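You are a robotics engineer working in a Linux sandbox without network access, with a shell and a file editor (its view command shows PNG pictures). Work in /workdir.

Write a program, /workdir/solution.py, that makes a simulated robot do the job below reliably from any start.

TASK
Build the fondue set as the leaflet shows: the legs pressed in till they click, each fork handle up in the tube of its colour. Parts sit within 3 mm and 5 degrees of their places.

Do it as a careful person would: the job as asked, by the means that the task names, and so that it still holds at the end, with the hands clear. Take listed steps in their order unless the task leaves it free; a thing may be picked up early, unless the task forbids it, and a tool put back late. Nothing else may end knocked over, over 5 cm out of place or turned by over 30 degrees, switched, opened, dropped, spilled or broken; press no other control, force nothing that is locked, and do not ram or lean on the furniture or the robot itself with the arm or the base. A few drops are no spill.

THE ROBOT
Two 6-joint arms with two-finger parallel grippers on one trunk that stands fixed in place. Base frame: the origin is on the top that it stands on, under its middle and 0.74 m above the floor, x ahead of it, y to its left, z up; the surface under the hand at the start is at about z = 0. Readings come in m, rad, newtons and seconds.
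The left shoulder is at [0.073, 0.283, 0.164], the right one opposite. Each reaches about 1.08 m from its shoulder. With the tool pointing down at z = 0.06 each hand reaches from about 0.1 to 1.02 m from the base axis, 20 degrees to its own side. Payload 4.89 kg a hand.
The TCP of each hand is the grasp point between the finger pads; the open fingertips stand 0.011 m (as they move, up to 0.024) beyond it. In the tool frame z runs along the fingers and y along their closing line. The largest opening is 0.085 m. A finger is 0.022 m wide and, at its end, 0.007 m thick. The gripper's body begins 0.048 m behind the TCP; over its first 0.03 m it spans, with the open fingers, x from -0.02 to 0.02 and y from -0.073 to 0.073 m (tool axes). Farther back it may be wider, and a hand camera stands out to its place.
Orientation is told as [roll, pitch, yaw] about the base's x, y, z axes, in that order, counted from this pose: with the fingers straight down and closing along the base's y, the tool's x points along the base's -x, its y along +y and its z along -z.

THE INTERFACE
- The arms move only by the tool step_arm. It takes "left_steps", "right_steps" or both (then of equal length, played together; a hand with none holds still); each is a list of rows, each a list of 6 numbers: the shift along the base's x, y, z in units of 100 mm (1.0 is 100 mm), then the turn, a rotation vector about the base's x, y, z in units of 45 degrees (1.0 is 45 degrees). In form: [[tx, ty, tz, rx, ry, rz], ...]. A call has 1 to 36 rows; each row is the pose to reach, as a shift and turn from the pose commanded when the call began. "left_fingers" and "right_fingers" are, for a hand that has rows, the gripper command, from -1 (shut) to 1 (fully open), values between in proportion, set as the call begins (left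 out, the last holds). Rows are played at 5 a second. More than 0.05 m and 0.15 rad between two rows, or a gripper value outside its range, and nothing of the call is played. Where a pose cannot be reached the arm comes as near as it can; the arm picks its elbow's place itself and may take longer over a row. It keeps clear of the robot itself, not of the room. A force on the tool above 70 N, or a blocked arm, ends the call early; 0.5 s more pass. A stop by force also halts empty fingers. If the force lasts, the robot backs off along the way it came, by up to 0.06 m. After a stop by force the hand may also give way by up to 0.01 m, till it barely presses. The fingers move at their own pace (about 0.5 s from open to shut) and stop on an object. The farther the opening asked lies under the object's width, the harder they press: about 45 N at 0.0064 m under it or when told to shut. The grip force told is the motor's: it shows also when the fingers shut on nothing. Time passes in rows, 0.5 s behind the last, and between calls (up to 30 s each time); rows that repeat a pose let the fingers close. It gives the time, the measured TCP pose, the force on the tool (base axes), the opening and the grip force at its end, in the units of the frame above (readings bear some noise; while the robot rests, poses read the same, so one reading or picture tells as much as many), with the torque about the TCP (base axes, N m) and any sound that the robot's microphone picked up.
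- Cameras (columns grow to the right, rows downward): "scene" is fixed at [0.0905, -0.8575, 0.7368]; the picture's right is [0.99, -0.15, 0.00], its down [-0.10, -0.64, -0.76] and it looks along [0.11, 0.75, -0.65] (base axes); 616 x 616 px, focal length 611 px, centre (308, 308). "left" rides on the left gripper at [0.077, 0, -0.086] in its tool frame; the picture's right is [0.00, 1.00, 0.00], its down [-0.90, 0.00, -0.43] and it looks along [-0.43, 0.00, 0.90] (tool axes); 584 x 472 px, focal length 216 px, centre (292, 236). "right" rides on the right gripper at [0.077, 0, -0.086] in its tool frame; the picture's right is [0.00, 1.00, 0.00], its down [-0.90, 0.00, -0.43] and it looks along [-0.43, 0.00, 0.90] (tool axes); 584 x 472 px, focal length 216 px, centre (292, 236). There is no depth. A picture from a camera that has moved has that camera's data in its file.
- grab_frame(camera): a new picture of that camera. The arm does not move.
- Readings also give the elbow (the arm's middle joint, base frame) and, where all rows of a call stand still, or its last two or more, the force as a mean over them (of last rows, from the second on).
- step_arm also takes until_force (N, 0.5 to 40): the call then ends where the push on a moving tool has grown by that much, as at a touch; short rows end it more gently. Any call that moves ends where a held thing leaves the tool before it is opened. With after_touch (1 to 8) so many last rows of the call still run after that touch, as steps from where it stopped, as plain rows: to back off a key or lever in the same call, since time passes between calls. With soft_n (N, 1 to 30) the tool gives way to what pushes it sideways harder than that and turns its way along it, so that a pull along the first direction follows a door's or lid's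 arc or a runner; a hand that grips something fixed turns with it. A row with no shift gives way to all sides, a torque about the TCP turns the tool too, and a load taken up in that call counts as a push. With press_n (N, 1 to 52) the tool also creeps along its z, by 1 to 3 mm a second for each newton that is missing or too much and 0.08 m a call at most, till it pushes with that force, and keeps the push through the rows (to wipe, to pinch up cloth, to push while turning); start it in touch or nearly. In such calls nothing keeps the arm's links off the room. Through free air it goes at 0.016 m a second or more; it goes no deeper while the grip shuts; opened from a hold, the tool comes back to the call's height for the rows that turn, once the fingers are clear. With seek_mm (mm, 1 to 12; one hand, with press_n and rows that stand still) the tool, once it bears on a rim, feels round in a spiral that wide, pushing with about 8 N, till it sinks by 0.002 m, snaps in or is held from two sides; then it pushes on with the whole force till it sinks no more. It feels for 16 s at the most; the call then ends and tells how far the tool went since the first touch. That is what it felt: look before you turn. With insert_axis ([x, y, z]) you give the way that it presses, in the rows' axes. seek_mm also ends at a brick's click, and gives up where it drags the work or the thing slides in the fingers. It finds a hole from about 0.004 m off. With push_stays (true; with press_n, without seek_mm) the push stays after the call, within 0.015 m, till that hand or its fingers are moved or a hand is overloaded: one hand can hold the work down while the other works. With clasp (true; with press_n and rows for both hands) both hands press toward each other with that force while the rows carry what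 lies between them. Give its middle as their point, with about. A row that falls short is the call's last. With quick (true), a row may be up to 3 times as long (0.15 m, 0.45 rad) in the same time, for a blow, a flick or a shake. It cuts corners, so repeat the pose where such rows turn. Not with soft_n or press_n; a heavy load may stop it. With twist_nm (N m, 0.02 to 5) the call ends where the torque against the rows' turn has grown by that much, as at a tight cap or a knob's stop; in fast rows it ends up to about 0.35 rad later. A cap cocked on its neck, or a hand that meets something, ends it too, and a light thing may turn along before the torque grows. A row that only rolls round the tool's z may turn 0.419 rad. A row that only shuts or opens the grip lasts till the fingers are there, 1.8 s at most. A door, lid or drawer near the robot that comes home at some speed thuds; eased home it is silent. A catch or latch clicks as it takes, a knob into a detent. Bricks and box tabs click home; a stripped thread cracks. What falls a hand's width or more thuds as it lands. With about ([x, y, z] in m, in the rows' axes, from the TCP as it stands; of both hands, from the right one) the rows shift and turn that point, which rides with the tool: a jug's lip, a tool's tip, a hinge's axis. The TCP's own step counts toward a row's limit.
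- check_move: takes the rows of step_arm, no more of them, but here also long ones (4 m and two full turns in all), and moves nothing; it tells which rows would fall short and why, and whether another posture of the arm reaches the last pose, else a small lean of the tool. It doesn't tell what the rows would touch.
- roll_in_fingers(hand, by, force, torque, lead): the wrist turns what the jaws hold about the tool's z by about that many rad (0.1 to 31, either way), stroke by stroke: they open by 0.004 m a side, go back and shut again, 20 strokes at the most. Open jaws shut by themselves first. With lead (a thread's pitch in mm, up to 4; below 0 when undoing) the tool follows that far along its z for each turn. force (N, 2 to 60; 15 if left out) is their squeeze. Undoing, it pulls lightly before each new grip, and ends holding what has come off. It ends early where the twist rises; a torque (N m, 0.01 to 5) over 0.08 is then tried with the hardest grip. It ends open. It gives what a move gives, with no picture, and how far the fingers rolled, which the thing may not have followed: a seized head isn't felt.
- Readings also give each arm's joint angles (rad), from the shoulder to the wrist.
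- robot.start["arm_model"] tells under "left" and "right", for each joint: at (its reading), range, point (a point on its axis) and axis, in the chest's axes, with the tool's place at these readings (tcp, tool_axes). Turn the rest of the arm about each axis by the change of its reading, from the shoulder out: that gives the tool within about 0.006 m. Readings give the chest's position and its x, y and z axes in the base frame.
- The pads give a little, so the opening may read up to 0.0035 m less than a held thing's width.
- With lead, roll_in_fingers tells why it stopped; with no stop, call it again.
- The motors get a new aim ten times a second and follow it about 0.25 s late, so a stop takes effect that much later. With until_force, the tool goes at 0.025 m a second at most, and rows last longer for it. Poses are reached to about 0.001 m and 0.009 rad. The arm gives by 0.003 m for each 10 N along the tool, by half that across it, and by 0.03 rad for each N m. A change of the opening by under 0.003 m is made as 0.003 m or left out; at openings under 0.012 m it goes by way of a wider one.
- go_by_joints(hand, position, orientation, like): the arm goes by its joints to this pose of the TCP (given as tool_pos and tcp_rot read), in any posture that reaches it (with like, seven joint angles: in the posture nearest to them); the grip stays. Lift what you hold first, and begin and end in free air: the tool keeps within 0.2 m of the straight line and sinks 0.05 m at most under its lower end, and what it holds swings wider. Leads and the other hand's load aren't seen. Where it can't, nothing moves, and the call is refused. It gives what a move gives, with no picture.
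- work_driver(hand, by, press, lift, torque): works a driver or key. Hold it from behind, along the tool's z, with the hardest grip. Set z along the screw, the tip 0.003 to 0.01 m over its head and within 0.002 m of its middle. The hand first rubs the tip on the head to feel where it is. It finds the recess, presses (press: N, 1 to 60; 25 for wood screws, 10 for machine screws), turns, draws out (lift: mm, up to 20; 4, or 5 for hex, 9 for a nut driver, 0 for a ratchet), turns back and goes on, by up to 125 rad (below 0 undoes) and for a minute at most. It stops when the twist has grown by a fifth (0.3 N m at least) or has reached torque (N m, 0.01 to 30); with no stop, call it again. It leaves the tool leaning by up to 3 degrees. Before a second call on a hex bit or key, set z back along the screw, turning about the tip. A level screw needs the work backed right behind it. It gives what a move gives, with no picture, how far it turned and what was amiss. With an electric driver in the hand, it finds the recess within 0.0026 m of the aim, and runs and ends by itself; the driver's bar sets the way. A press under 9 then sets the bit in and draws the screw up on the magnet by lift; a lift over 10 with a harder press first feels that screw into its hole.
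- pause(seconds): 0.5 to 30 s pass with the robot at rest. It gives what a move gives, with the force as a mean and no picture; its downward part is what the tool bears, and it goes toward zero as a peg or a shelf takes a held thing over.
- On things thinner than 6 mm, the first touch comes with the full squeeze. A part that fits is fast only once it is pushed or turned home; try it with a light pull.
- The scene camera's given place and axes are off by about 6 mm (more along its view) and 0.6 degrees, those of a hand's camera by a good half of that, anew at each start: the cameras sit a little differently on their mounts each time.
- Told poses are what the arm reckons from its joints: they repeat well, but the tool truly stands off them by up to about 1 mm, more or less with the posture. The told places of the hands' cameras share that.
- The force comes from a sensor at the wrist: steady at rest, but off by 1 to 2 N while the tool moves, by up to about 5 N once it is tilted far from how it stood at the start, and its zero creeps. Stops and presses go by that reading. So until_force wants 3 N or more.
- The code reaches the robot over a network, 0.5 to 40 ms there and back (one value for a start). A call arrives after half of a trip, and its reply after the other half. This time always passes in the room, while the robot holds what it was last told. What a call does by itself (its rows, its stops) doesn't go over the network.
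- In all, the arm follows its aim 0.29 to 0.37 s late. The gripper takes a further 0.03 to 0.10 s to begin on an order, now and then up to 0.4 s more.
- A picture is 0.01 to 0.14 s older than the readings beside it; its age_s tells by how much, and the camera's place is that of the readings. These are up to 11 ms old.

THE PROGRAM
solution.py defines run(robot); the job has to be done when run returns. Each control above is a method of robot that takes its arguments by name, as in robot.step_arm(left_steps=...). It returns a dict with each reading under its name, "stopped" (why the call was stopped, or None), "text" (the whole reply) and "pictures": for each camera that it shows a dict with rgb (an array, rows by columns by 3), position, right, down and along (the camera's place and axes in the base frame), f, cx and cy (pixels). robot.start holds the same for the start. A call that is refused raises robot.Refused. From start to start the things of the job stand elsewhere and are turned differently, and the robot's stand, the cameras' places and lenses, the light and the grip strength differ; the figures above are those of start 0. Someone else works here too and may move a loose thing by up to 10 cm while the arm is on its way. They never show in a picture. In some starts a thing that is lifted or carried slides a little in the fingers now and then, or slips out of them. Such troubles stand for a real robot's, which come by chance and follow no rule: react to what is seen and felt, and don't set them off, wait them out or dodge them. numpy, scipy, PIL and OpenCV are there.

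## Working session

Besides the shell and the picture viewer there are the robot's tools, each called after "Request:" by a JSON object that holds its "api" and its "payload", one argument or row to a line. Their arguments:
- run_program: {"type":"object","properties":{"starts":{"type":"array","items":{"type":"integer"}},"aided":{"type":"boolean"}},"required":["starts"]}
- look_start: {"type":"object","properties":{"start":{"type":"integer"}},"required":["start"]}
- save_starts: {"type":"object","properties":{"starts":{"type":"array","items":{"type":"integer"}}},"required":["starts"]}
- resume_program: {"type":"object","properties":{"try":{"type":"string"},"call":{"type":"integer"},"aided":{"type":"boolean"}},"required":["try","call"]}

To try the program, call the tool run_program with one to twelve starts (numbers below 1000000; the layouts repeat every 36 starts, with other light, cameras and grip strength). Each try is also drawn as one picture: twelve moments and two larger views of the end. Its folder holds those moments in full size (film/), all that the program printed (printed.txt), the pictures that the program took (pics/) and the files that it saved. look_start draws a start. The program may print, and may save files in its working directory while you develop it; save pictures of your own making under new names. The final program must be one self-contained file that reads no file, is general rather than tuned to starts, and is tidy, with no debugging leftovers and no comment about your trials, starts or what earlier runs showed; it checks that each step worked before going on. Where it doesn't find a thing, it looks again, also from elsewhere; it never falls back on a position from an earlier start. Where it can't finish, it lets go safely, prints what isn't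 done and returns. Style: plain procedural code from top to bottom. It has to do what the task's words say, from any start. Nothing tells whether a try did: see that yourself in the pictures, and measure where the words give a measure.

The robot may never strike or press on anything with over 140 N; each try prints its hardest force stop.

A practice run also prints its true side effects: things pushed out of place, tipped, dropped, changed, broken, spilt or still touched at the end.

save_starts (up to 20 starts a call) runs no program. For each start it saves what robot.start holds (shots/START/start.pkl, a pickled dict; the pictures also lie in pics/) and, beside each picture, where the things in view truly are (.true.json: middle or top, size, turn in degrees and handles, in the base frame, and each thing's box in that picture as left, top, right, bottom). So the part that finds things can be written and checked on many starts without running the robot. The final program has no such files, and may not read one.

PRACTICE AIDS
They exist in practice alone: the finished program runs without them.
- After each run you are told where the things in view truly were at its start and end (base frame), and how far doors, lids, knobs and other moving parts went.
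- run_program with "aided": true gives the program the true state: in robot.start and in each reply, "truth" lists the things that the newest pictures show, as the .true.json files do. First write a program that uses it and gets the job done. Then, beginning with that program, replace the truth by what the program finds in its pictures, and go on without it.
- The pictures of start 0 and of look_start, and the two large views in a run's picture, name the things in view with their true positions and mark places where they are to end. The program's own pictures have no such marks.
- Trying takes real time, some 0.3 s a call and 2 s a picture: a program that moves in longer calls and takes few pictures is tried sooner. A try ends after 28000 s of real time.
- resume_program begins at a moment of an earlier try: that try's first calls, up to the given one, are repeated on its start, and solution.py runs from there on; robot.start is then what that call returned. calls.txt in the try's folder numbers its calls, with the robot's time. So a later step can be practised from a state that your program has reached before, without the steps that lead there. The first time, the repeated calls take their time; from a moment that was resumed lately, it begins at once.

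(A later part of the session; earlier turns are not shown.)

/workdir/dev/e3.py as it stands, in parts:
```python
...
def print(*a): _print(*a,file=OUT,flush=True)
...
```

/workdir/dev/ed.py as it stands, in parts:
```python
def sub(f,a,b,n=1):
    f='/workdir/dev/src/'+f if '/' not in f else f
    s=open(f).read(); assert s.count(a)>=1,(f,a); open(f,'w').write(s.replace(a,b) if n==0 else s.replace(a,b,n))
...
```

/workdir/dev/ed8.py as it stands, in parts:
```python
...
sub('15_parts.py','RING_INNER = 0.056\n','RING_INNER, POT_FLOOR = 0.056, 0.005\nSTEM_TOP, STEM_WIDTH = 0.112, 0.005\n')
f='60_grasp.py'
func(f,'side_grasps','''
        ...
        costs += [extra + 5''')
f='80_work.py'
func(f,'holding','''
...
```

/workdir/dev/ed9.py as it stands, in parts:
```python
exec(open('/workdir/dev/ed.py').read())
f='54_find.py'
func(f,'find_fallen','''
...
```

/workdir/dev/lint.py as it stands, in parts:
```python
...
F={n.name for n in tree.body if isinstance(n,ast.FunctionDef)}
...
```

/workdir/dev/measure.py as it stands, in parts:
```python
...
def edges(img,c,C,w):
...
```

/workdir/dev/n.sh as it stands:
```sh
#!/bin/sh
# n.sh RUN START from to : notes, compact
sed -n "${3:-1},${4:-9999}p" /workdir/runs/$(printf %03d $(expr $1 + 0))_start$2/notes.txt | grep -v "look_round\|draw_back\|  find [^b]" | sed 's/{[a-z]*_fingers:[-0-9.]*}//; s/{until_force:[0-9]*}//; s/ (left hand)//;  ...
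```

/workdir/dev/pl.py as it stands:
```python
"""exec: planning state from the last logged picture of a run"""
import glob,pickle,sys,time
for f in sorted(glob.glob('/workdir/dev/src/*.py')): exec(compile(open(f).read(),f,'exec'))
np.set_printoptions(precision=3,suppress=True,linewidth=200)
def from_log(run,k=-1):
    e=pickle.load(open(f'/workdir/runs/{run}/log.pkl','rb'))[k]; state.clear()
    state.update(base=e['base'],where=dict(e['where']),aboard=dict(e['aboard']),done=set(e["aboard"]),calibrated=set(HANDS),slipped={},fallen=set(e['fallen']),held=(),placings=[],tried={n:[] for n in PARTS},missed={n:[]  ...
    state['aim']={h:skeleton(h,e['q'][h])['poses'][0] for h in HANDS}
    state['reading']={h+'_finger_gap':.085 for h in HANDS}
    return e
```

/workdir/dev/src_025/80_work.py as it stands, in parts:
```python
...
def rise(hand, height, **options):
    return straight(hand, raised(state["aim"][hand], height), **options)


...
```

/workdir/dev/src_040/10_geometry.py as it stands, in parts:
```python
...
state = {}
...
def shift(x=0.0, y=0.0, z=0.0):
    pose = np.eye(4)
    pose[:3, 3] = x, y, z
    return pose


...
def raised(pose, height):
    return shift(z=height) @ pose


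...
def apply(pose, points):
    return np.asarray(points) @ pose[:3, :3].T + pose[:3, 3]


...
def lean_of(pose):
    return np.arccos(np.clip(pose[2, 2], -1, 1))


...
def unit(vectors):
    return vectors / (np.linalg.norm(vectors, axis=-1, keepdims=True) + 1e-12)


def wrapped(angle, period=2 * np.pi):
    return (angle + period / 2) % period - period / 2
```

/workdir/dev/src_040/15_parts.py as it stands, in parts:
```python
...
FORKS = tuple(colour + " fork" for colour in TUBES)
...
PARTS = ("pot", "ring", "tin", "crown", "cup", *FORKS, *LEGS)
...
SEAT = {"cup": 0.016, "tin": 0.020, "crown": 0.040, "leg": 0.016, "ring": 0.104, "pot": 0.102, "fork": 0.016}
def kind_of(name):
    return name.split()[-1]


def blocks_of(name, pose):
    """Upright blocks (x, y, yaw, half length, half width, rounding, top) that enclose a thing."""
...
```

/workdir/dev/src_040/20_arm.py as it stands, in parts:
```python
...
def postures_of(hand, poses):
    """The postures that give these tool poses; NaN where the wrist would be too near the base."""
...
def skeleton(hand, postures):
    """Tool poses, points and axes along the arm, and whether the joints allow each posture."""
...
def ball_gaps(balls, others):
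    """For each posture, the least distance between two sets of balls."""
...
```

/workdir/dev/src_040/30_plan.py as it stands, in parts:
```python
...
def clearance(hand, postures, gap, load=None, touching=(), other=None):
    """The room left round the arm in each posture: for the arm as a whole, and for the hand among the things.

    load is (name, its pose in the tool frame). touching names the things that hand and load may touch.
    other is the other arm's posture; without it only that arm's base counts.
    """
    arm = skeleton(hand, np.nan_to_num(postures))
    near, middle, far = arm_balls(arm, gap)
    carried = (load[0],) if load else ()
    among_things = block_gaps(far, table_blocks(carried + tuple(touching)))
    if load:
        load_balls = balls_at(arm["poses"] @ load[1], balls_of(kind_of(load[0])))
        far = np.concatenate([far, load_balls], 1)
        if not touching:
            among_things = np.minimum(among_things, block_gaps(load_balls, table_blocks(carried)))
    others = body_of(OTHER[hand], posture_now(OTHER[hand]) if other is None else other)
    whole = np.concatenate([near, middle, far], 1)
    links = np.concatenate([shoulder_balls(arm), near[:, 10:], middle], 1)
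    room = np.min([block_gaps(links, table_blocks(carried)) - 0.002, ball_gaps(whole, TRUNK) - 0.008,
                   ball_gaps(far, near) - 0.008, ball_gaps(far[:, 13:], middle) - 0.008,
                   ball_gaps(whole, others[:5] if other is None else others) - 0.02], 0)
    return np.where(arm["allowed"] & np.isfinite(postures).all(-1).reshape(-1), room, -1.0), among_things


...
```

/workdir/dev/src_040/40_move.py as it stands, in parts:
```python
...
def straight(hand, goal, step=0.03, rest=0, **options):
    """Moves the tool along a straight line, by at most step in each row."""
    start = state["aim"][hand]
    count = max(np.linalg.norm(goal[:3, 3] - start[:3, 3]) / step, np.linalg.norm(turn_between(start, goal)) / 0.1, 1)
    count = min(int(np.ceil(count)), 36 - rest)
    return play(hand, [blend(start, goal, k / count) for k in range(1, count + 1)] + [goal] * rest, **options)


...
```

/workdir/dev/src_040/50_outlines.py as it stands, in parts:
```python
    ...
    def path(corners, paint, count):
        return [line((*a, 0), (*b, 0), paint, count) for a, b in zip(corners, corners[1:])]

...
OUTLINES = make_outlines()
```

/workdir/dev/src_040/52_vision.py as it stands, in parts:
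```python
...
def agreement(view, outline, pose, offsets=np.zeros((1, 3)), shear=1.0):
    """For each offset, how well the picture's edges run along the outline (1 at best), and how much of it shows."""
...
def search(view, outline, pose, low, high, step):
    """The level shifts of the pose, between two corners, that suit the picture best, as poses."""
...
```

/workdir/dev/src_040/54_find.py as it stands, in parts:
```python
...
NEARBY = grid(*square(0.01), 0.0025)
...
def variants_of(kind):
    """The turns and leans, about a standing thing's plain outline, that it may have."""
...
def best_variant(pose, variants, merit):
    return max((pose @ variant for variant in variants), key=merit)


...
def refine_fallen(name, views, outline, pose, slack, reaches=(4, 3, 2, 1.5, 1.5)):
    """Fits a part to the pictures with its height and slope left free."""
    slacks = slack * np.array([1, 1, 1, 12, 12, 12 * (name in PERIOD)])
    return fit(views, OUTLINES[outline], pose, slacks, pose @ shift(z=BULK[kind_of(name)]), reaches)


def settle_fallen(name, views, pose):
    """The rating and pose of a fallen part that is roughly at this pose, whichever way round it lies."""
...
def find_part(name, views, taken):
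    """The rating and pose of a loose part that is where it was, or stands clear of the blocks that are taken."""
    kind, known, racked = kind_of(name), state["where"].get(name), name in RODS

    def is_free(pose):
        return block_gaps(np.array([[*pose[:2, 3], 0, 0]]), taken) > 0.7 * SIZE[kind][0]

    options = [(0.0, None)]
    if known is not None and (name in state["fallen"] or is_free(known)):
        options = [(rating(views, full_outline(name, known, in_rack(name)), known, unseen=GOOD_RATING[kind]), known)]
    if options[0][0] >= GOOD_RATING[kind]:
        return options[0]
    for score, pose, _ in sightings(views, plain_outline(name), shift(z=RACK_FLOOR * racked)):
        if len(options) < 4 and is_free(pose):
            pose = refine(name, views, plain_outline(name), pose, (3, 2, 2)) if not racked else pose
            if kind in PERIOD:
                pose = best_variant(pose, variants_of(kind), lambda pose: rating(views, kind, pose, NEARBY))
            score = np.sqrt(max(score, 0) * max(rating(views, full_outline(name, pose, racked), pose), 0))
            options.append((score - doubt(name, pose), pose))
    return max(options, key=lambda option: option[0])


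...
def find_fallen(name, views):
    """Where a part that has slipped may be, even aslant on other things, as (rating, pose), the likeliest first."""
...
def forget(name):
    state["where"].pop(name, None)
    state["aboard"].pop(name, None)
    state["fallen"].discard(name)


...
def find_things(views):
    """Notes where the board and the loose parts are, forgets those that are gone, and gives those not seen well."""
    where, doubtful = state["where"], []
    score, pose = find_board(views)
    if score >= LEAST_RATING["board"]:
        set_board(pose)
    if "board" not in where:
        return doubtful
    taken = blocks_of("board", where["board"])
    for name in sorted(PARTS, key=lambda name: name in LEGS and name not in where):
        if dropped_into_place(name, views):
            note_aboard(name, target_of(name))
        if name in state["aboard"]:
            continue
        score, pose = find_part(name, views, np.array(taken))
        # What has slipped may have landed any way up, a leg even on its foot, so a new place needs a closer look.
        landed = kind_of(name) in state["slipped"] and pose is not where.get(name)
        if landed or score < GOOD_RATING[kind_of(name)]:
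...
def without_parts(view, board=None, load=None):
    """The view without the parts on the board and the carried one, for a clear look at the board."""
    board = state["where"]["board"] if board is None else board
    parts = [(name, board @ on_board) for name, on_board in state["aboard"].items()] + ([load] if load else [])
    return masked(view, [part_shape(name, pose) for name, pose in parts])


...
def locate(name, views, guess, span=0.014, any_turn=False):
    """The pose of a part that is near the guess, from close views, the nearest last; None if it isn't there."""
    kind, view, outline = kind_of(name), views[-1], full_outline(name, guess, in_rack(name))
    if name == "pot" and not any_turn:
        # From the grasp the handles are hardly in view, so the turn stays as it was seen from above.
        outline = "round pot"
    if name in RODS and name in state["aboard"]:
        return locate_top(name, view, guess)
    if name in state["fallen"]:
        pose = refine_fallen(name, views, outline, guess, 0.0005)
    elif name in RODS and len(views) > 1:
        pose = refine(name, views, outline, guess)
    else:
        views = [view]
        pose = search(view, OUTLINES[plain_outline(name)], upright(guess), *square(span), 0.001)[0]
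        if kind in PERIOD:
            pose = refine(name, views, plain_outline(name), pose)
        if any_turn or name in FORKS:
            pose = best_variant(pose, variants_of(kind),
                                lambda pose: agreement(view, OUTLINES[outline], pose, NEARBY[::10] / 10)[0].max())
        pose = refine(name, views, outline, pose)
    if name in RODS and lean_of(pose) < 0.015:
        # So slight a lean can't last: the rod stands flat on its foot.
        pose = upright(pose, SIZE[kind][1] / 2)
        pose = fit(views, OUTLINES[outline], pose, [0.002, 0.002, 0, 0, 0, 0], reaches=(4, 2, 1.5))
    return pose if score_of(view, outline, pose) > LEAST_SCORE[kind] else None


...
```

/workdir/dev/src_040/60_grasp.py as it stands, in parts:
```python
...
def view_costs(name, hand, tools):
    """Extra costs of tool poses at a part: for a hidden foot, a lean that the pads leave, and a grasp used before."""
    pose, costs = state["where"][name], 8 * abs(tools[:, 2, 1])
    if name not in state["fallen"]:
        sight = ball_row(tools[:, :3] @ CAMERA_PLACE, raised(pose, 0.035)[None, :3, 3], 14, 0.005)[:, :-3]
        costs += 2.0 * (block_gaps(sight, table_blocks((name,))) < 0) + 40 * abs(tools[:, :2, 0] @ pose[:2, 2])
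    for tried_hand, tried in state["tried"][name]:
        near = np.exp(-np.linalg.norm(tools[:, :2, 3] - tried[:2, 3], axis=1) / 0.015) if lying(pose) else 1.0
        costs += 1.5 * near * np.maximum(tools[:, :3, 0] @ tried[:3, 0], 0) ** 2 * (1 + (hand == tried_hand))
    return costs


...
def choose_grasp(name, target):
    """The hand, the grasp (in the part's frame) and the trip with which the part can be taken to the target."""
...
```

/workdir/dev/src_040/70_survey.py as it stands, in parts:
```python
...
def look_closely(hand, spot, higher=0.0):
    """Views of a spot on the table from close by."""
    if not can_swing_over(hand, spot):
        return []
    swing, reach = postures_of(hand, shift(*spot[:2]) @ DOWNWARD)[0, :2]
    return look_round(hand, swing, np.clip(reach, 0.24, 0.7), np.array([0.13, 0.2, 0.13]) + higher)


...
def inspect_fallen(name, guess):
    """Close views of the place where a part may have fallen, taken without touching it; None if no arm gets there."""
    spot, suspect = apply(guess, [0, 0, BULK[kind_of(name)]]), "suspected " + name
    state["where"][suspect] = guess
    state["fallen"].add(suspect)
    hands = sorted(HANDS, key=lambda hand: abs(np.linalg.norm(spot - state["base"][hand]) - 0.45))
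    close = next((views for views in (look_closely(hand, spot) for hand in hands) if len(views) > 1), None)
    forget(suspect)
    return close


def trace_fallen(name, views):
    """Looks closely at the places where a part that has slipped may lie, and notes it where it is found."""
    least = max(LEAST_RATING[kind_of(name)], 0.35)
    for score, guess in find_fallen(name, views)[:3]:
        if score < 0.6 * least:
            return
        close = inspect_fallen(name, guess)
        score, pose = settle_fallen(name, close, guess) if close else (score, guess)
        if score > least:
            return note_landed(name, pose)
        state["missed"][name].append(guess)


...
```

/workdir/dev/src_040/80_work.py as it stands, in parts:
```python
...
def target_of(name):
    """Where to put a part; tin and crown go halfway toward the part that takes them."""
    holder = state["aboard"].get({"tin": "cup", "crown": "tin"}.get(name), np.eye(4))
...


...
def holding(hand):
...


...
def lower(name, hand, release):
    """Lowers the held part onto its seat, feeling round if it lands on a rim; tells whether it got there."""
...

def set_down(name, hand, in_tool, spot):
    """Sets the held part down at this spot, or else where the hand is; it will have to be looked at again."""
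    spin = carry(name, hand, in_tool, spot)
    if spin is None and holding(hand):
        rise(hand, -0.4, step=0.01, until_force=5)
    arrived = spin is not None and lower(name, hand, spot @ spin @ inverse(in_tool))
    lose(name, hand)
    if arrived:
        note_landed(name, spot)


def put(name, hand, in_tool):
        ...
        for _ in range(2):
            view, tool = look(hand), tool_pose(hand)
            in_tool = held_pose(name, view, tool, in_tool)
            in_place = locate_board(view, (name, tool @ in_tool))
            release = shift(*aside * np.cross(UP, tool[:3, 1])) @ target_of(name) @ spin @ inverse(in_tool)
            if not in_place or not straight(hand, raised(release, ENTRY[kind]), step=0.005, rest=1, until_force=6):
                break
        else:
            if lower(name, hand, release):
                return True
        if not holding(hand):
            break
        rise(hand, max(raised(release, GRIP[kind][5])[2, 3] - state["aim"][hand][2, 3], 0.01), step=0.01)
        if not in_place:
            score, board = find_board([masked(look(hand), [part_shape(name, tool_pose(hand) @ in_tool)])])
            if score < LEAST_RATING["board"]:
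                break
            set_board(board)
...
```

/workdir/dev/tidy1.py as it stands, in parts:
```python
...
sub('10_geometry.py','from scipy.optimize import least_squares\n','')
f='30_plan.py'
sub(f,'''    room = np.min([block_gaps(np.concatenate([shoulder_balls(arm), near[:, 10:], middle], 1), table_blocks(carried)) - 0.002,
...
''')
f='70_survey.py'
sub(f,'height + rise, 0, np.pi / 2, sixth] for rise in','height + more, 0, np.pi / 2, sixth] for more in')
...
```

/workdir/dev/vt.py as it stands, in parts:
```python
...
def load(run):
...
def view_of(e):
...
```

View /tmp/f.jpg

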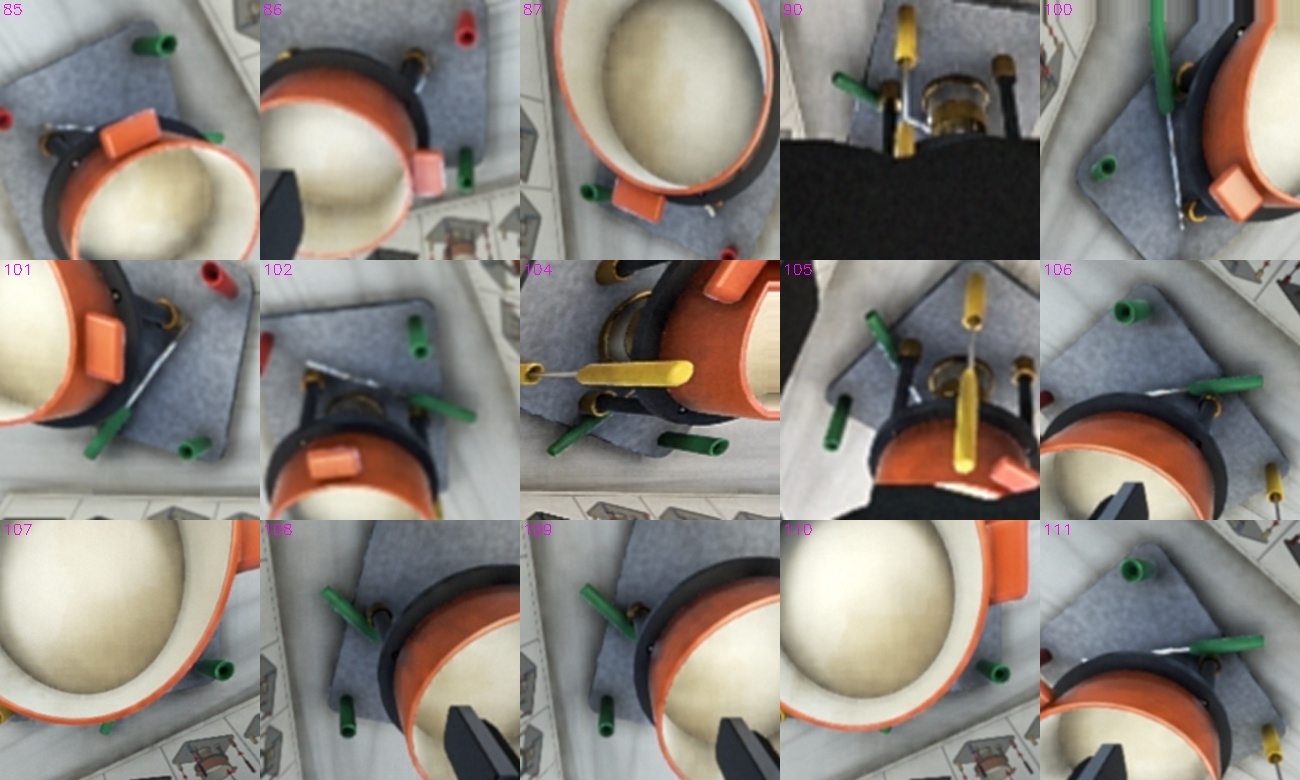

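```bash
cd /workdir; cat > /tmp/e.py <<'E'
exec(open('/workdir/dev/ed.py').read())
# the wrist keeps a wider berth from the other arm's base
sub('30_plan.py','''                   ball_gaps(whole, others[:5] if other is None else others) - 0.02], 0)''',
'''                   ball_gaps(whole, others[:5] if other is None else others) - 0.02,
                   ball_gaps(far[:, :15], others[:5]) - 0.032], 0)''')
sub('60_grasp.py','''        costs += 1.5 * near * np.maximum(tools[:, :3, 0] @ tried[:3, 0], 0) ** 2 * (1 + (hand == tried_hand))''',
'''        alike = np.maximum(tools[:, :3, 0] @ tried[:3, 0], 0) ** 2 * (1 + (tools[:, :3, 2] @ tried[:3, 2] > 0.99))
        costs += 0.75 * near * alike * (1 + (hand == tried_hand))''')
# upright prior
sub('54_find.py','''            pose = best_variant(pose, variants_of(kind),
                                lambda pose: agreement(view, OUTLINES[outline], pose, NEARBY[::10] / 10)[0].max())
''','''            # Most forks stand upright in their rack, so a lean has to show clearly.
            pose = best_variant(pose, variants_of(kind), lambda pose: max(
                agreement(view, OUTLINES[outline], pose, NEARBY[::10] / 10)[0]) - lean_of(pose))
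''')
# masks
sub('54_find.py','''    taken = blocks_of("board", where["board"])
    for name in sorted''','''    taken, views = blocks_of("board", where["board"]), [without_parts(view) for view in views]
    for name in sorted''')
sub('54_find.py','''    if name in state["fallen"]:
        pose = refine_fallen(name, views, outline, guess, 0.0005)
''','''    if name in state["fallen"]:
        view = without_parts(view)
        pose = refine_fallen(name, [without_parts(view) for view in views], outline, guess, 0.0005)
''')
sub('70_survey.py','''    state["where"][suspect] = guess
''','''    outward = (spot - state["where"]["board"][:3, 3]) * [1, 1, 0]
    if "ring" in state["aboard"] and spot[2] < SEAT["ring"]:
        # What lies close to the stand shows best from farther out.
        spot += unit(outward) * max(0.16 - np.linalg.norm(outward), 0)
    state["where"][suspect] = guess
''')
sub('70_survey.py','''    close = next((views for views in (look_closely(hand, spot) for hand in hands) if len(views) > 1), None)
    forget(suspect)
    return close
''','''    close = next((views for views in (look_closely(hand, spot) for hand in hands) if len(views) > 1), [])
    forget(suspect)
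    return [without_parts(view) for view in close]
''')
sub('70_survey.py','taken without touching it; None if no arm gets there.','taken without touching it; none if no arm gets there.')
sub('70_survey.py','find_fallen(name, views)[:3]','find_fallen(name, [without_parts(view) for view in views])[:3]')
# feel for the tube
sub('80_work.py','''def set_down(name''','''def meets_wall(hand):
    """Feels sideways for the tube with the lowered fork; one that has gone down beside its tube meets nothing."""
    seated = state["aim"][hand]
    rise(hand, 0.003)
    met = not straight(hand, state["aim"][hand] @ shift(y=0.014), step=0.001, until_force=3)
    straight(hand, raised(seated, 0.003), step=0.003, rest=1)
    straight(hand, seated, step=0.001, rest=1)
    return met and holding(hand)


def set_down(name''')
sub('80_work.py','''            if lower(name, hand, release):
                return True''','''            if lower(name, hand, release) and (name not in FORKS or meets_wall(hand)):
                return True''')
E
python3 /tmp/e.py; sh dev/build.sh debug; python3 dev/lint.py | head
cat > /tmp/a.py <<'E'
exec(open('/workdir/dev/pl.py').read())
e=from_log('040_start409',32)
state['aim']['left']=skeleton('left',np.array([0.5,0.3,.36,0,np.pi/2,0]))['poses'][0]
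for k in range(6):
    c=choose_grasp('crown',target_of('crown'))
    if not c: print(None); break
    h,g,t=c; pick=state['where']['crown']@g; q=postures_of(h,pick)
    print(h,np.round(q[0],2),'tilt',round(np.degrees(np.pi-lean_of(pick))),clearance(h,q,.07,None,('crown',)))
    state['tried']['crown'].append((h,raised(pick,.08)))
E
OPENBLAS_NUM_THREADS=1 python3 /tmp/a.py
cat > /tmp/b.py <<'E'
exec(open('/workdir/dev/vt.py').read())
def setup(e,name,slip):
    state.update(mount=e['mount'],where=dict(e['where']),aboard=dict(e['aboard']),fallen=set(),held=(),missed={n:[] for n in PARTS},slipped={kind_of(name):slip}); forget(name)
    for k in [k for k in state['where'] if k.startswith('susp')]: forget(k)
def err(p,e,name):
    t=[t for t in e['truth'] if t['name'].startswith(name.split()[0])]
    return np.round((apply(p,[0,0,.0925])-c0)*1000,0)
L=load('/workdir/runs/040_start406'); name='green fork'; c0=np.array([.443,.084,.023])
setup(L[85],name,L[84]['tool'])
for ks in (range(85,91),list(range(85,91))+list(range(100,106))):
    V=[without_parts(view_of(L[k])) for k in ks]; t=time.time(); F=find_fallen(name,V)
    print(time.time()-t,[(round(s,2),err(p,L[85],name)) for s,p in F[:4]])
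for ks in (range(106,109),range(109,112)):
    V=[without_parts(view_of(L[k])) for k in ks]; s,p=settle_fallen(name,V,F[0][1]); print(s,err(p,L[85],name))
e=L[75]; setup(e,'red fork',np.eye(4)); v=view_of(e); p=locate(name,[v],e['where'][name],any_turn=True); print(p[:3,3]*1000,np.degrees(lean_of(p)))
p=locate(name,[v,view_of(L[76])],p); print(p[:3,3]*1000,np.degrees(lean_of(p)))
E
OPENBLAS_NUM_THREADS=1 python3 /tmp/b.py
```

```text
2037 solution.py
unused globals set()
shadow .grid.genexpr k
shadow .blocks_of kind
shadow .balls_of kind
shadow .plan_trip k
shadow .straight k
shadow .follow.genexpr k
shadow .robot_shapes k
shadow .make_view k
shadow .project k
left [ 1.18  0.77  0.02 -0.03  1.36 -1.43] tilt 12 (array([0.021], dtype=float32), array([0.007], dtype=float32))
left [ 1.19  0.8   0.02  0.13  1.4  -2.22] tilt 12 (array([0.003], dtype=float32), array([0.007], dtype=float32))
left [ 1.14  0.71  0.03 -0.25  1.23 -0.91] tilt 24 (array([0.003], dtype=float32), array([0.007], dtype=float32))
left [ 1.2   0.74  0.02 -0.13  1.41 -0.89] tilt 12 (array([0.005], dtype=float32), array([0.007], dtype=float32))
left [ 1.12  0.75  0.03 -0.03  1.15 -1.49] tilt 24 (array([0.023], dtype=float32), array([0.007], dtype=float32))
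left [ 1.19  0.8   0.02  0.13  1.4  -2.22] tilt 12 (array([0.003], dtype=float32), array([0.007], dtype=float32))
25.014123916625977 [(np.float64(0.39), array([   3., -154.,  100.])), (np.float64(0.35), array([ 35., -64.,  20.])), (np.float64(0.32), array([  45., -128.,   56.])), (np.float64(0.3), array([ 67., -85.,   8.]))]
59.15864539146423 [(np.float64(0.62), array([-1., -0., -1.])), (np.float64(0.41), array([ 14., -15.,  -1.])), (np.float64(0.33), array([ -9., -10.,   7.])), (np.float64(0.3), array([ 25., -28.,   1.]))]
0.5893146139050892 [-1. -0. -4.]
0.6220408501110956 [-0.  1. -1.]
[180.6  504.94   8.  ] 0.0
[180.98 505.19   8.  ] 0.0
```

Request:
{"api": "run_program", "payload": {
  "starts": [406,409,413,414],
  "aided": true
}}

```text
start 406: the program ran to its end; ended at 852 s after 481 calls; force stops 0; side effects: none; picture: runs/041_start406/film.png
truly, at the start (base frame, m): basalt board middle [0.392, 0.066, 0.036], turned -108.0 degrees; burner cup middle [0.12, 0.017, 0.012], turned 91.0 degrees; fuel tin middle [0.234, -0.186, 0.016], turned 64.0 degrees; flame crown middle [0.237, -0.302, 0.009], turned -142.0 degrees; stand ring middle [0.412, 0.323, 0.005], turned 77.0 degrees; enamel caquelon middle [0.421, -0.195, 0.035], turned -99.0 degrees; green dipping fork middle [0.181, 0.505, 0.101], turned -92.0 degrees; blue dipping fork middle [0.236, 0.502, 0.101], turned -92.0 degrees; yellow dipping fork middle [0.291, 0.5, 0.101], turned -92.0 degrees; red dipping fork middle [0.346, 0.498, 0.101], turned -92.0 degrees; stand leg middle [0.156, 0.311, 0.057], turned 121.0 degrees; stand leg middle [0.184, 0.264, 0.057], turned 121.0 degrees; stand leg middle [0.213, 0.216, 0.057], turned 121.0 degrees; leaflet middle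 [0.652, 0.106, 0.133], turned -91.0 degrees
truly, at the end (base frame, m): basalt board middle [0.392, 0.066, 0.036], turned -108.0 degrees; burner cup middle [0.392, 0.065, 0.028], turned -151.0 degrees; flame crown middle [0.392, 0.066, 0.049], turned -114.0 degrees; stand ring middle [0.393, 0.065, 0.109], turned 12.0 degrees; enamel caquelon middle [0.392, 0.065, 0.137], turned -107.0 degrees; green dipping fork middle [0.493, 0.144, 0.109], turned -123.0 degrees; blue dipping fork middle [0.292, -0.012, 0.109], turned -171.0 degrees; yellow dipping fork middle [0.429, -0.056, 0.109], turned -168.0 degrees; red dipping fork middle [0.355, 0.187, 0.109], turned -156.0 degrees; stand leg middle [0.343, 0.021, 0.065], turned 162.0 degrees; stand leg middle [0.378, 0.13, 0.065], turned 164.0 degrees; stand leg middle [0.455, 0.046, 0.065], turned 104.0 degrees; leg rack middle [0.184, 0.264, 0.016], turned -59.0 degrees; leaflet middle [0.652, 0.106, 0.133], turned -91.0 degrees
The fondue set is built.

start 409: the program ran to its end; ended at 1211 s after 629 calls; force stops 0; side effects: none; picture: runs/041_start409/film.png
truly, at the start (base frame, m): basalt board middle [0.256, -0.051, 0.036], turned 90.0 degrees; burner cup middle [0.452, 0.004, 0.012], turned -16.0 degrees; fuel tin middle [0.2, -0.519, 0.016], turned -121.0 degrees; flame crown middle [0.136, -0.308, 0.009], turned -141.0 degrees; stand ring middle [0.429, 0.196, 0.005], turned -7.0 degrees; enamel caquelon middle [0.384, -0.352, 0.035], turned 55.0 degrees; green dipping fork middle [0.255, 0.429, 0.101], turned -116.0 degrees; blue dipping fork middle [0.305, 0.405, 0.101], turned -116.0 degrees; yellow dipping fork middle [0.354, 0.381, 0.101], turned -116.0 degrees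; red dipping fork middle [0.404, 0.357, 0.101], turned -116.0 degrees; stand leg middle [0.252, 0.23, 0.057], turned 99.0 degrees; stand leg middle [0.261, 0.175, 0.057], turned 99.0 degrees; stand leg middle [0.269, 0.121, 0.057], turned 99.0 degrees; leaflet middle [0.633, -0.095, 0.133], turned -90.0 degrees; fork rack middle [0.33, 0.393, 0.016], turned -26.0 degrees
truly, at the end (base frame, m): basalt board middle [0.257, -0.051, 0.036], turned 90.0 degrees; burner cup middle [0.257, -0.051, 0.028], turned -1.0 degrees; flame crown middle [0.257, -0.052, 0.049], turned -66.0 degrees; stand ring middle [0.256, -0.052, 0.109], turned -30.0 degrees; enamel caquelon middle [0.256, -0.051, 0.137], turned 89.0 degrees; green dipping fork middle [0.187, -0.152, 0.109], turned 180.0 degrees; blue dipping fork middle [0.329, 0.054, 0.109], turned -177.0 degrees; yellow dipping fork middle [0.185, 0.055, 0.109], turned -175.0 degrees; red dipping fork middle [0.329, -0.156, 0.109], turned 170.0 degrees; stand leg middle [0.191, -0.051, 0.065], turned 53.0 degrees; stand leg middle [0.289, -0.108, 0.065], turned 68.0 degrees; leg rack middle [0.261, 0.175, 0.016], turned -81.0 degrees
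Not done; these parts are not in place: green fork

start 413: the program ran to its end; ended at 1064 s after 676 calls; force stops 0; side effects: none; picture: runs/041_start413/film.png
truly, at the start (base frame, m): basalt board middle [0.378, -0.033, 0.036], turned 170.0 degrees; burner cup middle [0.323, -0.335, 0.012], turned 46.0 degrees; fuel tin middle [0.121, -0.057, 0.016], turned -66.0 degrees; flame crown middle [0.335, -0.206, 0.009], turned 141.0 degrees; stand ring middle [0.398, 0.22, 0.005], turned 92.0 degrees; enamel caquelon middle [0.255, -0.512, 0.035], turned -90.0 degrees; green dipping fork middle [0.268, 0.362, 0.101], turned -76.0 degrees; blue dipping fork middle [0.321, 0.375, 0.101], turned -76.0 degrees; yellow dipping fork middle [0.374, 0.389, 0.101], turned -76.0 degrees; red dipping fork middle [0.428, 0.402, 0.101], turned -76.0 degrees; stand leg middle [0.23, 0.26, 0.057], turned 72.0 degrees; stand leg middle [0.213, 0.208, 0.057], turned 72.0 degrees; stand leg middle [0.196, 0.155, 0.057], turned 72.0 degrees; leaflet middle [0.658, -0.057, 0.133], turned -89.0 degrees; fork rack middle [0.348, 0.382, 0.016], turned 14.0 degrees
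truly, at the end (base frame, m): basalt board middle [0.378, -0.033, 0.036], turned 170.0 degrees; stand ring middle [0.378, -0.033, 0.109], turned 50.0 degrees; enamel caquelon middle [0.38, -0.033, 0.137], turned -10.0 degrees; green dipping fork middle [0.47, -0.122, 0.109], turned -132.0 degrees; blue dipping fork middle [0.286, 0.055, 0.109], turned -133.0 degrees; yellow dipping fork middle [0.262, -0.085, 0.109], turned -146.0 degrees; red dipping fork middle [0.493, 0.02, 0.109], turned -113.0 degrees; stand leg middle [0.367, -0.098, 0.065], turned 77.0 degrees; stand leg middle [0.328, 0.009, 0.065], turned 62.0 degrees; fork rack middle [0.348, 0.382, 0.016], turned 14.0 degrees
The fondue set is built.

start 414: the program ran to its end; ended at 1103 s after 581 calls; force stops 0; side effects: none; picture: runs/041_start414/film.png
truly, at the start (base frame, m): basalt board middle [0.372, -0.015, 0.036], turned -176.0 degrees; burner cup middle [0.217, -0.182, 0.012], turned -46.0 degrees; fuel tin middle [0.217, -0.293, 0.016], turned -100.0 degrees; flame crown middle [0.251, -0.415, 0.009], turned -24.0 degrees; stand ring middle [0.353, 0.221, 0.005], turned -69.0 degrees; enamel caquelon middle [0.382, -0.261, 0.035], turned -103.0 degrees; green dipping fork middle [0.285, 0.4, 0.101], turned -92.0 degrees; blue dipping fork middle [0.34, 0.398, 0.101], turned -92.0 degrees; yellow dipping fork middle [0.395, 0.396, 0.101], turned -92.0 degrees; red dipping fork middle [0.45, 0.394, 0.101], turned -92.0 degrees; stand leg middle [0.147, 0.157, 0.057], turned 107.0 degrees; stand leg middle [0.163, 0.105, 0.057], turned 107.0 degrees; stand leg middle [0.18, 0.052, 0.057], turned 107.0 degrees; leaflet middle [0.648, -0.032, 0.133],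 turned -92.0 degrees; fork rack middle [0.368, 0.397, 0.016], turned -2.0 degrees
truly, at the end (base frame, m): basalt board middle [0.372, -0.015, 0.036], turned -176.0 degrees; burner cup middle [0.372, -0.016, 0.028], turned -28.0 degrees; flame crown middle [0.372, -0.015, 0.049], turned -2.0 degrees; stand ring middle [0.372, -0.016, 0.109], turned -56.0 degrees; enamel caquelon middle [0.372, -0.016, 0.137], turned 4.0 degrees; green dipping fork middle [0.481, -0.081, 0.109], turned -164.0 degrees; blue dipping fork middle [0.263, 0.049, 0.109], turned -165.0 degrees; yellow dipping fork middle [0.271, -0.094, 0.109], turned -164.0 degrees; red dipping fork middle [0.472, 0.064, 0.109], turned -131.0 degrees; stand leg middle [0.313, 0.014, 0.065], turned 106.0 degrees; stand leg middle [0.377, -0.081, 0.065], turned 81.0 degrees; leg rack middle [0.163, 0.105, 0.016], turned -73.0 degrees
The fondue set is built.
```

```bash
cd /workdir; python3 dev/s.py 41 | cut -c1-900; W=150 sh dev/n.sh 41 409 | grep -A0 "meets_wall" | head -16; grep -h "meets_wall" runs/041*/notes.txt | grep -c until_force;  grep -h "meets_wall" runs/041*/notes.txt | grep until_force | grep -o "stopped in row [0-9]*" | sort | uniq -c; grep "check_place.*green\|locate green\|install \[green" runs/041_start409/notes.txt | cut -c1-130 | sed 's/green fork//' | awk 'NR%1==0' | grep "install\|ERR" | tail -36
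```

```text
406 n=481 t=852.3 cpu 58.61 S@1 r|cup:l|tin:l|cro:l|fir:l|thi:l24|sec:l short@192 FAIL@189|sec:l12|rin:l|pot:r|yel:l STOP@311 t|yel:r t|yel:l tt|yel:r tt|yel:l t|yel:r t|yel:l t|yel:r tt|yel:l t|yel:r t|yel:l|gre:l24 STOP@587|blu:l12 STOP@620|red:l STOP@652 t|yel:r|gre:l|pot:l|blu:r|red:l 
    FINAL cup 1.0/0 tin 1.0/0 cro 0.0/0 rin 1.4/0 caq 1.0/0/y1 gre 0.4/0 blu 1.0/0 yel 1.0/0 red 1.5/0 The fondue set is built.
409 n=629 t=1210.9 cpu 85.23 S@1 r|cup:r|tin:r12 SLIP@83 FAIL@71 S@88 r i0.50 stopover|tin:r55 FAIL@121 S@137 r|tin:r|cro:l12|thi:l|fir:l|sec:r|rin:l|pot:r|blu:l STOP@401|yel:l STOP@433|red:l STOP@465|gre:l12 STOP@499 t|gre:l t|gre:r t|gre:l t|gre:r tt|gre:l t|gre:r t|gre:l ttttt|gre:r t|gre:l t|gre:r t|gre:l t|gre:r tt|blu:r|pot:l|yel:r|red:r|gre:l 
    FINAL cup 0.0/0 tin 0.0/0 cro 1.0/0 rin 1.4/0 caq 1.0/0/y-1 gre 4.5/4 blu 0.0/0 yel 1.0/0 red 0.0/0 Not done; these parts are not in place: green fork
413 n=676 t=1063.6 cpu 72.37 S@1 r|cup:r|tin:r|cro:r|sec:r|thi:l|fir:l|rin:l|pot:r|red:l STOP@300 t|red:r t|red:l tt|red:r t|red:l t|red:r tttt|red:l ttttttt|gre:l STOP@647 t|gre:r tt|blu:l STOP@734 tt|blu:r tt|blu:l t|blu:r ttt|blu:l tt|blu:r tt|yel:l STOP@988|red:r|gre:r|pot:r|blu:r|yel:r 
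    FINAL cup 0.0/0 tin 1.4/0 cro 1.0/0 rin 0.0/0 caq 2.0/0/y0 gre 1.1/0 blu 1.6/0 yel 0.7/1 red 1.0/0 The fondue set is built.
414 n=581 t=1102.9 cpu 84.76 S@1 r|cup:l|tin:l|cro:l SLIP@109 FAIL@101 S@114 r i0.67|cro:r24|sec:r|thi:l slid7@220|fir:r|rin:l|pot:r|red:l STOP@354 t|red:r t|red:l t|red:r tt|red:l t|red:r tt|red:l t|red:r|gre:l STOP@558 t|gre:r t|gre:l t|gre:r|blu:l STOP@647 t|blu:r t|blu:l t|blu:r tt|yel:l STOP@773 t|yel:r t|yel:l|red:r|gre:l|pot:r|blu:l|yel:l 
    FINAL cup 1.0/0 tin 1.4/0 cro 0.0/0 rin 1.0/0 caq 1.0/0/y0 gre 1.7/0 blu 0.9/0 yel 1.3/1 red 0.3/0 The fondue set is built.
#290 meets_wall:1731 l t=625.6 p=[0.3307 0.0568 0.1932] F=[-0.8 -0.5 1.2] g=0.0128  ['stopped in row 7
#291 meets_wall:1732 l t=626.9 p=[0.3289 0.0535 0.1929] F=[0.1 0.1 0.8] g=0.0128  
#292 meets_wall:1733 l t=628.4 p=[0.3287 0.0538 0.1908] F=[0.0 0.7 1.0] g=0.0128  
--
#314 meets_wall:1731 l t=663.6 p=[0.1876 0.0558 0.1932] F=[-1.0 -1.0 1.3] g=0.0128  ['stopped in row 5
#315 meets_wall:1732 l t=664.9 p=[0.184 0.0551 0.1931] F=[0.0 0.0 0.5] g=0.0128  
#316 meets_wall:1733 l t=666.4 p=[0.1837 0.0548 0.1903] F=[-0.3 -0.1 1.9] g=0.0128  
--
#338 meets_wall:1731 l t=703.0 p=[0.3307 -0.155 0.1929] F=[-1.8 -0.6 0.8] g=0.0128  ['stopped in row 5
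#339 meets_wall:1732 l t=704.1 p=[0.3292 -0.1569 0.1927] F=[-1.4 0.2 0.9] g=0.0128  
#340 meets_wall:1733 l t=705.6 p=[0.3291 -0.1573 0.1903] F=[-0.8 0.6 0.7] g=0.0128  
--
#364 meets_wall:1731 l t=751.3 p=[0.1874 -0.1549 0.1924] F=[-1.1 -0.4 0.5] g=0.0128  ['stopped in row 5
#365 meets_wall:1732 l t=752.5 p=[0.1846 -0.1558 0.1934] F=[-0.1 0.3 0.7] g=0.0128  
#366 meets_wall:1733 l t=754.2 p=[0.1851 -0.1557 0.1896] F=[0.2 0.1 1.4] g=0.0128  
16
      1 stopped in row 4
      4 stopped in row 5
      7 stopped in row 6
      3 stopped in row 7
      1 stopped in row 8
  locate  v157 score 0.45 <185.5 -156.5 16.0 y89.9 l2.7> ERR 0.5 -0.4 -0.6 tilt 3
  locate  v157 score 0.45 <185.5 -156.5 16.0 y89.9 l2.7> ERR 0.5 -0.4 -0.6 tilt 3
  locate  v158 score 0.50 <185.5 -156.5 16.0 y89.9 l2.8> ERR 0.6 -0.5 -0.6 tilt 3
  locate  v160 score 0.43 <185.8 -156.4 16.0 y90.0 l2.7> ERR 0.9 -0.7 -0.6 tilt 3
>>> install [ left <0.0 0.0 174.2 y45.0 l180.0> None]
  locate  v161 score 0.74 <184.0 -155.8 16.0 y90.0 l2.5> ERR -0.1 -0.1 -0.6 tilt 3
  locate  v161 score 0.74 <184.0 -155.8 16.0 y90.0 l2.5> ERR -0.1 -0.1 -0.6 tilt 3
  locate  v162 score 0.67 <184.0 -155.7 16.0 y90.1 l2.5> ERR 0.0 -0.2 -0.6 tilt 3
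  locate  v164 score 0.70 <183.9 -155.6 16.0 y90.0 l2.0> ERR 0.4 0.5 -0.6 tilt 2
>>> install [ right <0.0 0.0 174.2 y135.0 l180.0> None]
  locate  v165 score 0.59 <185.4 -156.7 16.0 y89.9 l2.5> ERR 1.3 -0.2 -0.6 tilt 2
  locate  v165 score 0.59 <185.4 -156.7 16.0 y89.9 l2.5> ERR 1.3 -0.2 -0.6 tilt 2
  locate  v166 score 0.43 <185.4 -156.7 16.0 y89.8 l2.5> ERR 0.9 -0.5 -0.6 tilt 2
  locate  v168 score 0.56 <185.3 -156.7 16.0 y89.9 l3.2> ERR 1.5 -0.8 -0.6 tilt 4
>>> install [ left <0.0 0.0 174.2 y-0.0 l180.0> None]
  locate  v169 score 0.75 <184.8 -155.7 16.0 y89.9 l3.3> ERR 1.1 -0.0 -0.7 tilt 4
  locate  v169 score 0.75 <184.7 -155.7 16.0 y89.9 l3.3> ERR 1.1 -0.0 -0.7 tilt 4
  locate  v170 score 0.71 <184.7 -155.7 16.0 y89.9 l3.4> ERR 1.2 -0.2 -0.7 tilt 4
  locate  v172 score 0.77 <185.0 -155.5 16.0 y89.9 l2.3> ERR 0.5 -0.3 -0.6 tilt 2
>>> install [ right <0.0 0.0 174.2 y165.0 l180.0> None]
  locate  v173 score 0.61 <185.1 -156.9 16.0 y89.9 l2.5> ERR 0.4 -1.1 -0.6 tilt 2
  locate  v173 score 0.61 <185.1 -156.9 16.0 y89.8 l2.5> ERR 0.4 -1.1 -0.6 tilt 2
  locate  v174 score 0.52 <185.1 -156.9 16.0 y89.8 l2.5> ERR 0.4 -1.4 -0.6 tilt 2
  locate  v176 score 0.65 <184.9 -156.7 16.0 y89.9 l2.0> ERR 0.0 -0.7 -0.6 tilt 2
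>>> install [ right <0.0 0.0 174.2 y105.0 l180.0> None]
  locate  v177 score 0.48 <185.2 -156.9 16.0 y89.8 l2.1> ERR -0.1 -1.3 -0.6 tilt 2
  locate  v177 score 0.48 <185.2 -156.9 16.0 y89.8 l2.1> ERR -0.1 -1.3 -0.6 tilt 2
  locate  v178 score 0.53 <185.2 -156.9 16.0 y89.8 l2.1> ERR 0.2 -1.2 -0.6 tilt 2
  locate  v180 score 0.46 <185.4 -156.7 16.0 y89.8 l3.2> ERR 0.6 0.0 -0.6 tilt 4
>>> install [ right <0.0 0.0 174.2 y165.0 l180.0> None]
  locate  v181 score 0.58 <185.0 -156.8 16.0 y89.7 l3.2> ERR 0.2 -0.0 -0.6 tilt 4
  locate  v181 score 0.58 <185.1 -156.8 16.0 y89.7 l3.2> ERR 0.2 -0.0 -0.6 tilt 4
  locate  v182 score 0.56 <185.1 -156.8 16.0 y89.7 l3.2> ERR 0.1 -0.2 -0.6 tilt 4
  locate  v184 score 0.63 <185.0 -156.6 16.0 y89.8 l3.3> ERR 0.5 0.0 -0.7 tilt 4
>>> install [ left <0.0 0.0 174.2 y60.0 l180.0> None]
  locate  v189 score 0.59 <183.9 -155.0 16.0 y89.9 l3.1> ERR -0.1 1.1 -0.6 tilt 4
```

```bash
cd /workdir; head -c 600 dev/e1[0-5].py | cut -c1-160 | grep "==>\|^#\|\"\"\"" | head -30
```

```text
==> dev/e10.py <==
==> dev/e11.py <==
==> dev/e12.py <==
# ---- development probe: drops parts on purpose, once each
==> dev/e13.py <==
# ---- development probe: drops parts on purpose, once each
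==> dev/e14.py <==
# ---- development probe: tumbles the drums on purpose, once each
==> dev/e15.py <==
```

```bash
cd /workdir; cat > /tmp/mine.py <<'E'
exec(open('/workdir/dev/pl.py').read())
import re,os
R=[]
for run in sorted(glob.glob('/workdir/runs/0[234]*')):
    if int(os.path.basename(run)[:3])<23 or not os.path.exists(run+'/log.pkl'): continue
    L=pickle.load(open(run+'/log.pkl','rb'))
    N={int(m.group(1)):l for l in open(run+'/notes.txt') for m in [re.search(r'#(\d+) ',l)] if m}
    for i in range(3,len(L)-1):
        e=L[i]; tag=e['tag']
        if not (tag.startswith('install') and tag.endswith('fork')): continue
        name=tag.split(' ',1)[1]; p=L[i-1]
        if not p['tag'].endswith(name) or not p['tag'].startswith(('grip','put')) or name not in e['aboard']: continue
        def tr(e):
            t=[t for t in e['truth'] if t['name']==name.replace(' ',' dipping ')]; return t[0] if t else None
        a,b,c=tr(L[i-2]),tr(p),tr(e)
        if not (a and b and c) or c['tilt']>8: continue
        nxt=L[i+1]['where'].get(name); 
        F=re.search(r'F=\[(.*?)\]',N.get(e['call']-3,'F=[0,0,0]')).group(1)
        R.append(dict(run=os.path.basename(run),name=name,hand=e['hand'],first=p['tag'].startswith('put'),tool=p['tool'],after=e['tool'],a=a,b=b,c=c,before=p['where'][name],res=nxt,F=np.array(eval('['+F+']')),board=e['where']['board']))
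pickle.dump(R,open('/tmp/R.pkl','wb')); print(len(R)); print(R[5]['c'])
E
OPENBLAS_NUM_THREADS=1 python3 /tmp/mine.py
cat > /tmp/m2.py <<'E'
exec(open('/workdir/dev/pl.py').read())
R=pickle.load(open('/tmp/R.pkl','rb'))
ok=np.array([r['c']['tilt']<=1 for r in R]); first=np.array([r['first'] for r in R])
print('first',first.sum(),ok[first].mean(),'regrip',(~first).sum(),ok[~first].mean())
cl=np.array([np.degrees(np.arctan2(r['tool'][1,1],r['tool'][0,1])) for r in R])
fy=np.array([r['c']['yaw'] for r in R]); fb=np.array([r['b']['yaw'] for r in R])
def table(lbl,v,edges,m=~first):
    print(lbl,' '.join('%g:%d/%d'%(a,(ok&m&(v>=a)&(v<b)).sum(),(m&(v>=a)&(v<b)).sum()) for a,b in zip(edges,edges[1:])))
table('closing-yaw held',(cl-fb)%180,np.arange(0,181,15))
table('closing-yaw held first',(cl-fb)%180,np.arange(0,181,30),first)
d=np.array([np.degrees(np.arctan2(r['before'][1,2],r['before'][0,2])) for r in R])
table('lean dir vs closing',abs(wrapped(d-cl,180)),np.arange(0,91,10))
table('lean dir vs fork',abs(wrapped(d-fb,180)),np.arange(0,91,10))
table('lean before',np.array([np.degrees(lean_of(r['before'])) for r in R]),np.arange(0,5,.5))
table('Fz',np.array([r['F'][2] for r in R]),np.arange(-4,8,1))
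table('tilt tool',np.array([180-np.degrees(lean_of(r['tool'])) for r in R]),[0,6,18,30,60])
table('tilt tool first',np.array([180-np.degrees(lean_of(r['tool'])) for r in R]),[0,6,18,30,60],first)
table('hand',np.array([r['hand']=='left' for r in R])*1,[0,1,2])
bad=[r for r in R if r['c']['tilt']>1 and r['res'] is not None and lean_of(r['res'])>.02]
dd=np.array([np.degrees(np.arctan2(r['res'][1,2],r['res'][0,2])) for r in bad])
print('fall vs closing',np.histogram((dd-[np.degrees(np.arctan2(r['tool'][1,1],r['tool'][0,1])) for r in bad])%360,np.arange(0,361,30))[0])
print('fall vs fork',np.histogram((dd-[r['c']['yaw'] for r in bad])%360,np.arange(0,361,15))[0])
print('fall vs before',np.histogram((dd-[np.degrees(np.arctan2(r['before'][1,2],r['before'][0,2])) for r in bad]+15)%360,np.arange(0,361,30))[0])
E
OPENBLAS_NUM_THREADS=1 python3 /tmp/m2.py
```

```text
1041
{'name': 'red dipping fork', 'centre': [0.476, 0.065, 0.109], 'size': [0.013, 0.013, 0.185], 'yaw': -132.0, 'tilt': 2, 'foot_top_z': [0.016, 0.201]}
first 211 0.20853080568720378 regrip 830 0.18313253012048192
closing-yaw held 0:8/64 15:22/75 30:11/64 45:8/58 60:23/97 75:13/59 90:9/44 105:16/115 120:13/60 135:10/52 150:14/89 165:5/53
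closing-yaw held first 0:10/50 30:19/80 60:5/24 90:2/11 120:4/21 150:4/25
lean dir vs closing 0:126/689 10:21/116 20:2/13 30:1/1 40:1/3 50:1/3 60:0/0 70:0/4 80:0/1
lean dir vs fork 0:7/63 10:14/89 20:32/161 30:11/57 40:6/46 50:21/76 60:29/169 70:20/110 80:12/59
lean before 0:0/0 0.5:0/0 1:1/10 1.5:4/26 2:19/99 2.5:68/362 3:58/315 3.5:2/18 4:0/0
Fz -4:0/0 -3:0/0 -2:0/1 -1:50/194 0:82/492 1:19/138 2:1/5 3:0/0 4:0/0 5:0/0 6:0/0
tilt tool 0:152/830 6:0/0 18:0/0 30:0/0
tilt tool first 0:26/138 6:11/27 18:2/6 30:4/31
hand 0:68/401 1:84/429
fall vs closing [49 71 67 56 57 46 82 85 98 88 78 67]
fall vs fork [18 47 20 14 65 18 25 75 27 25 83 24 25 54 23 32 61 22 18 71 21 13 46 17]
fall vs before [106  82  72  91  56  41  44  51  62  74  78  87]
```

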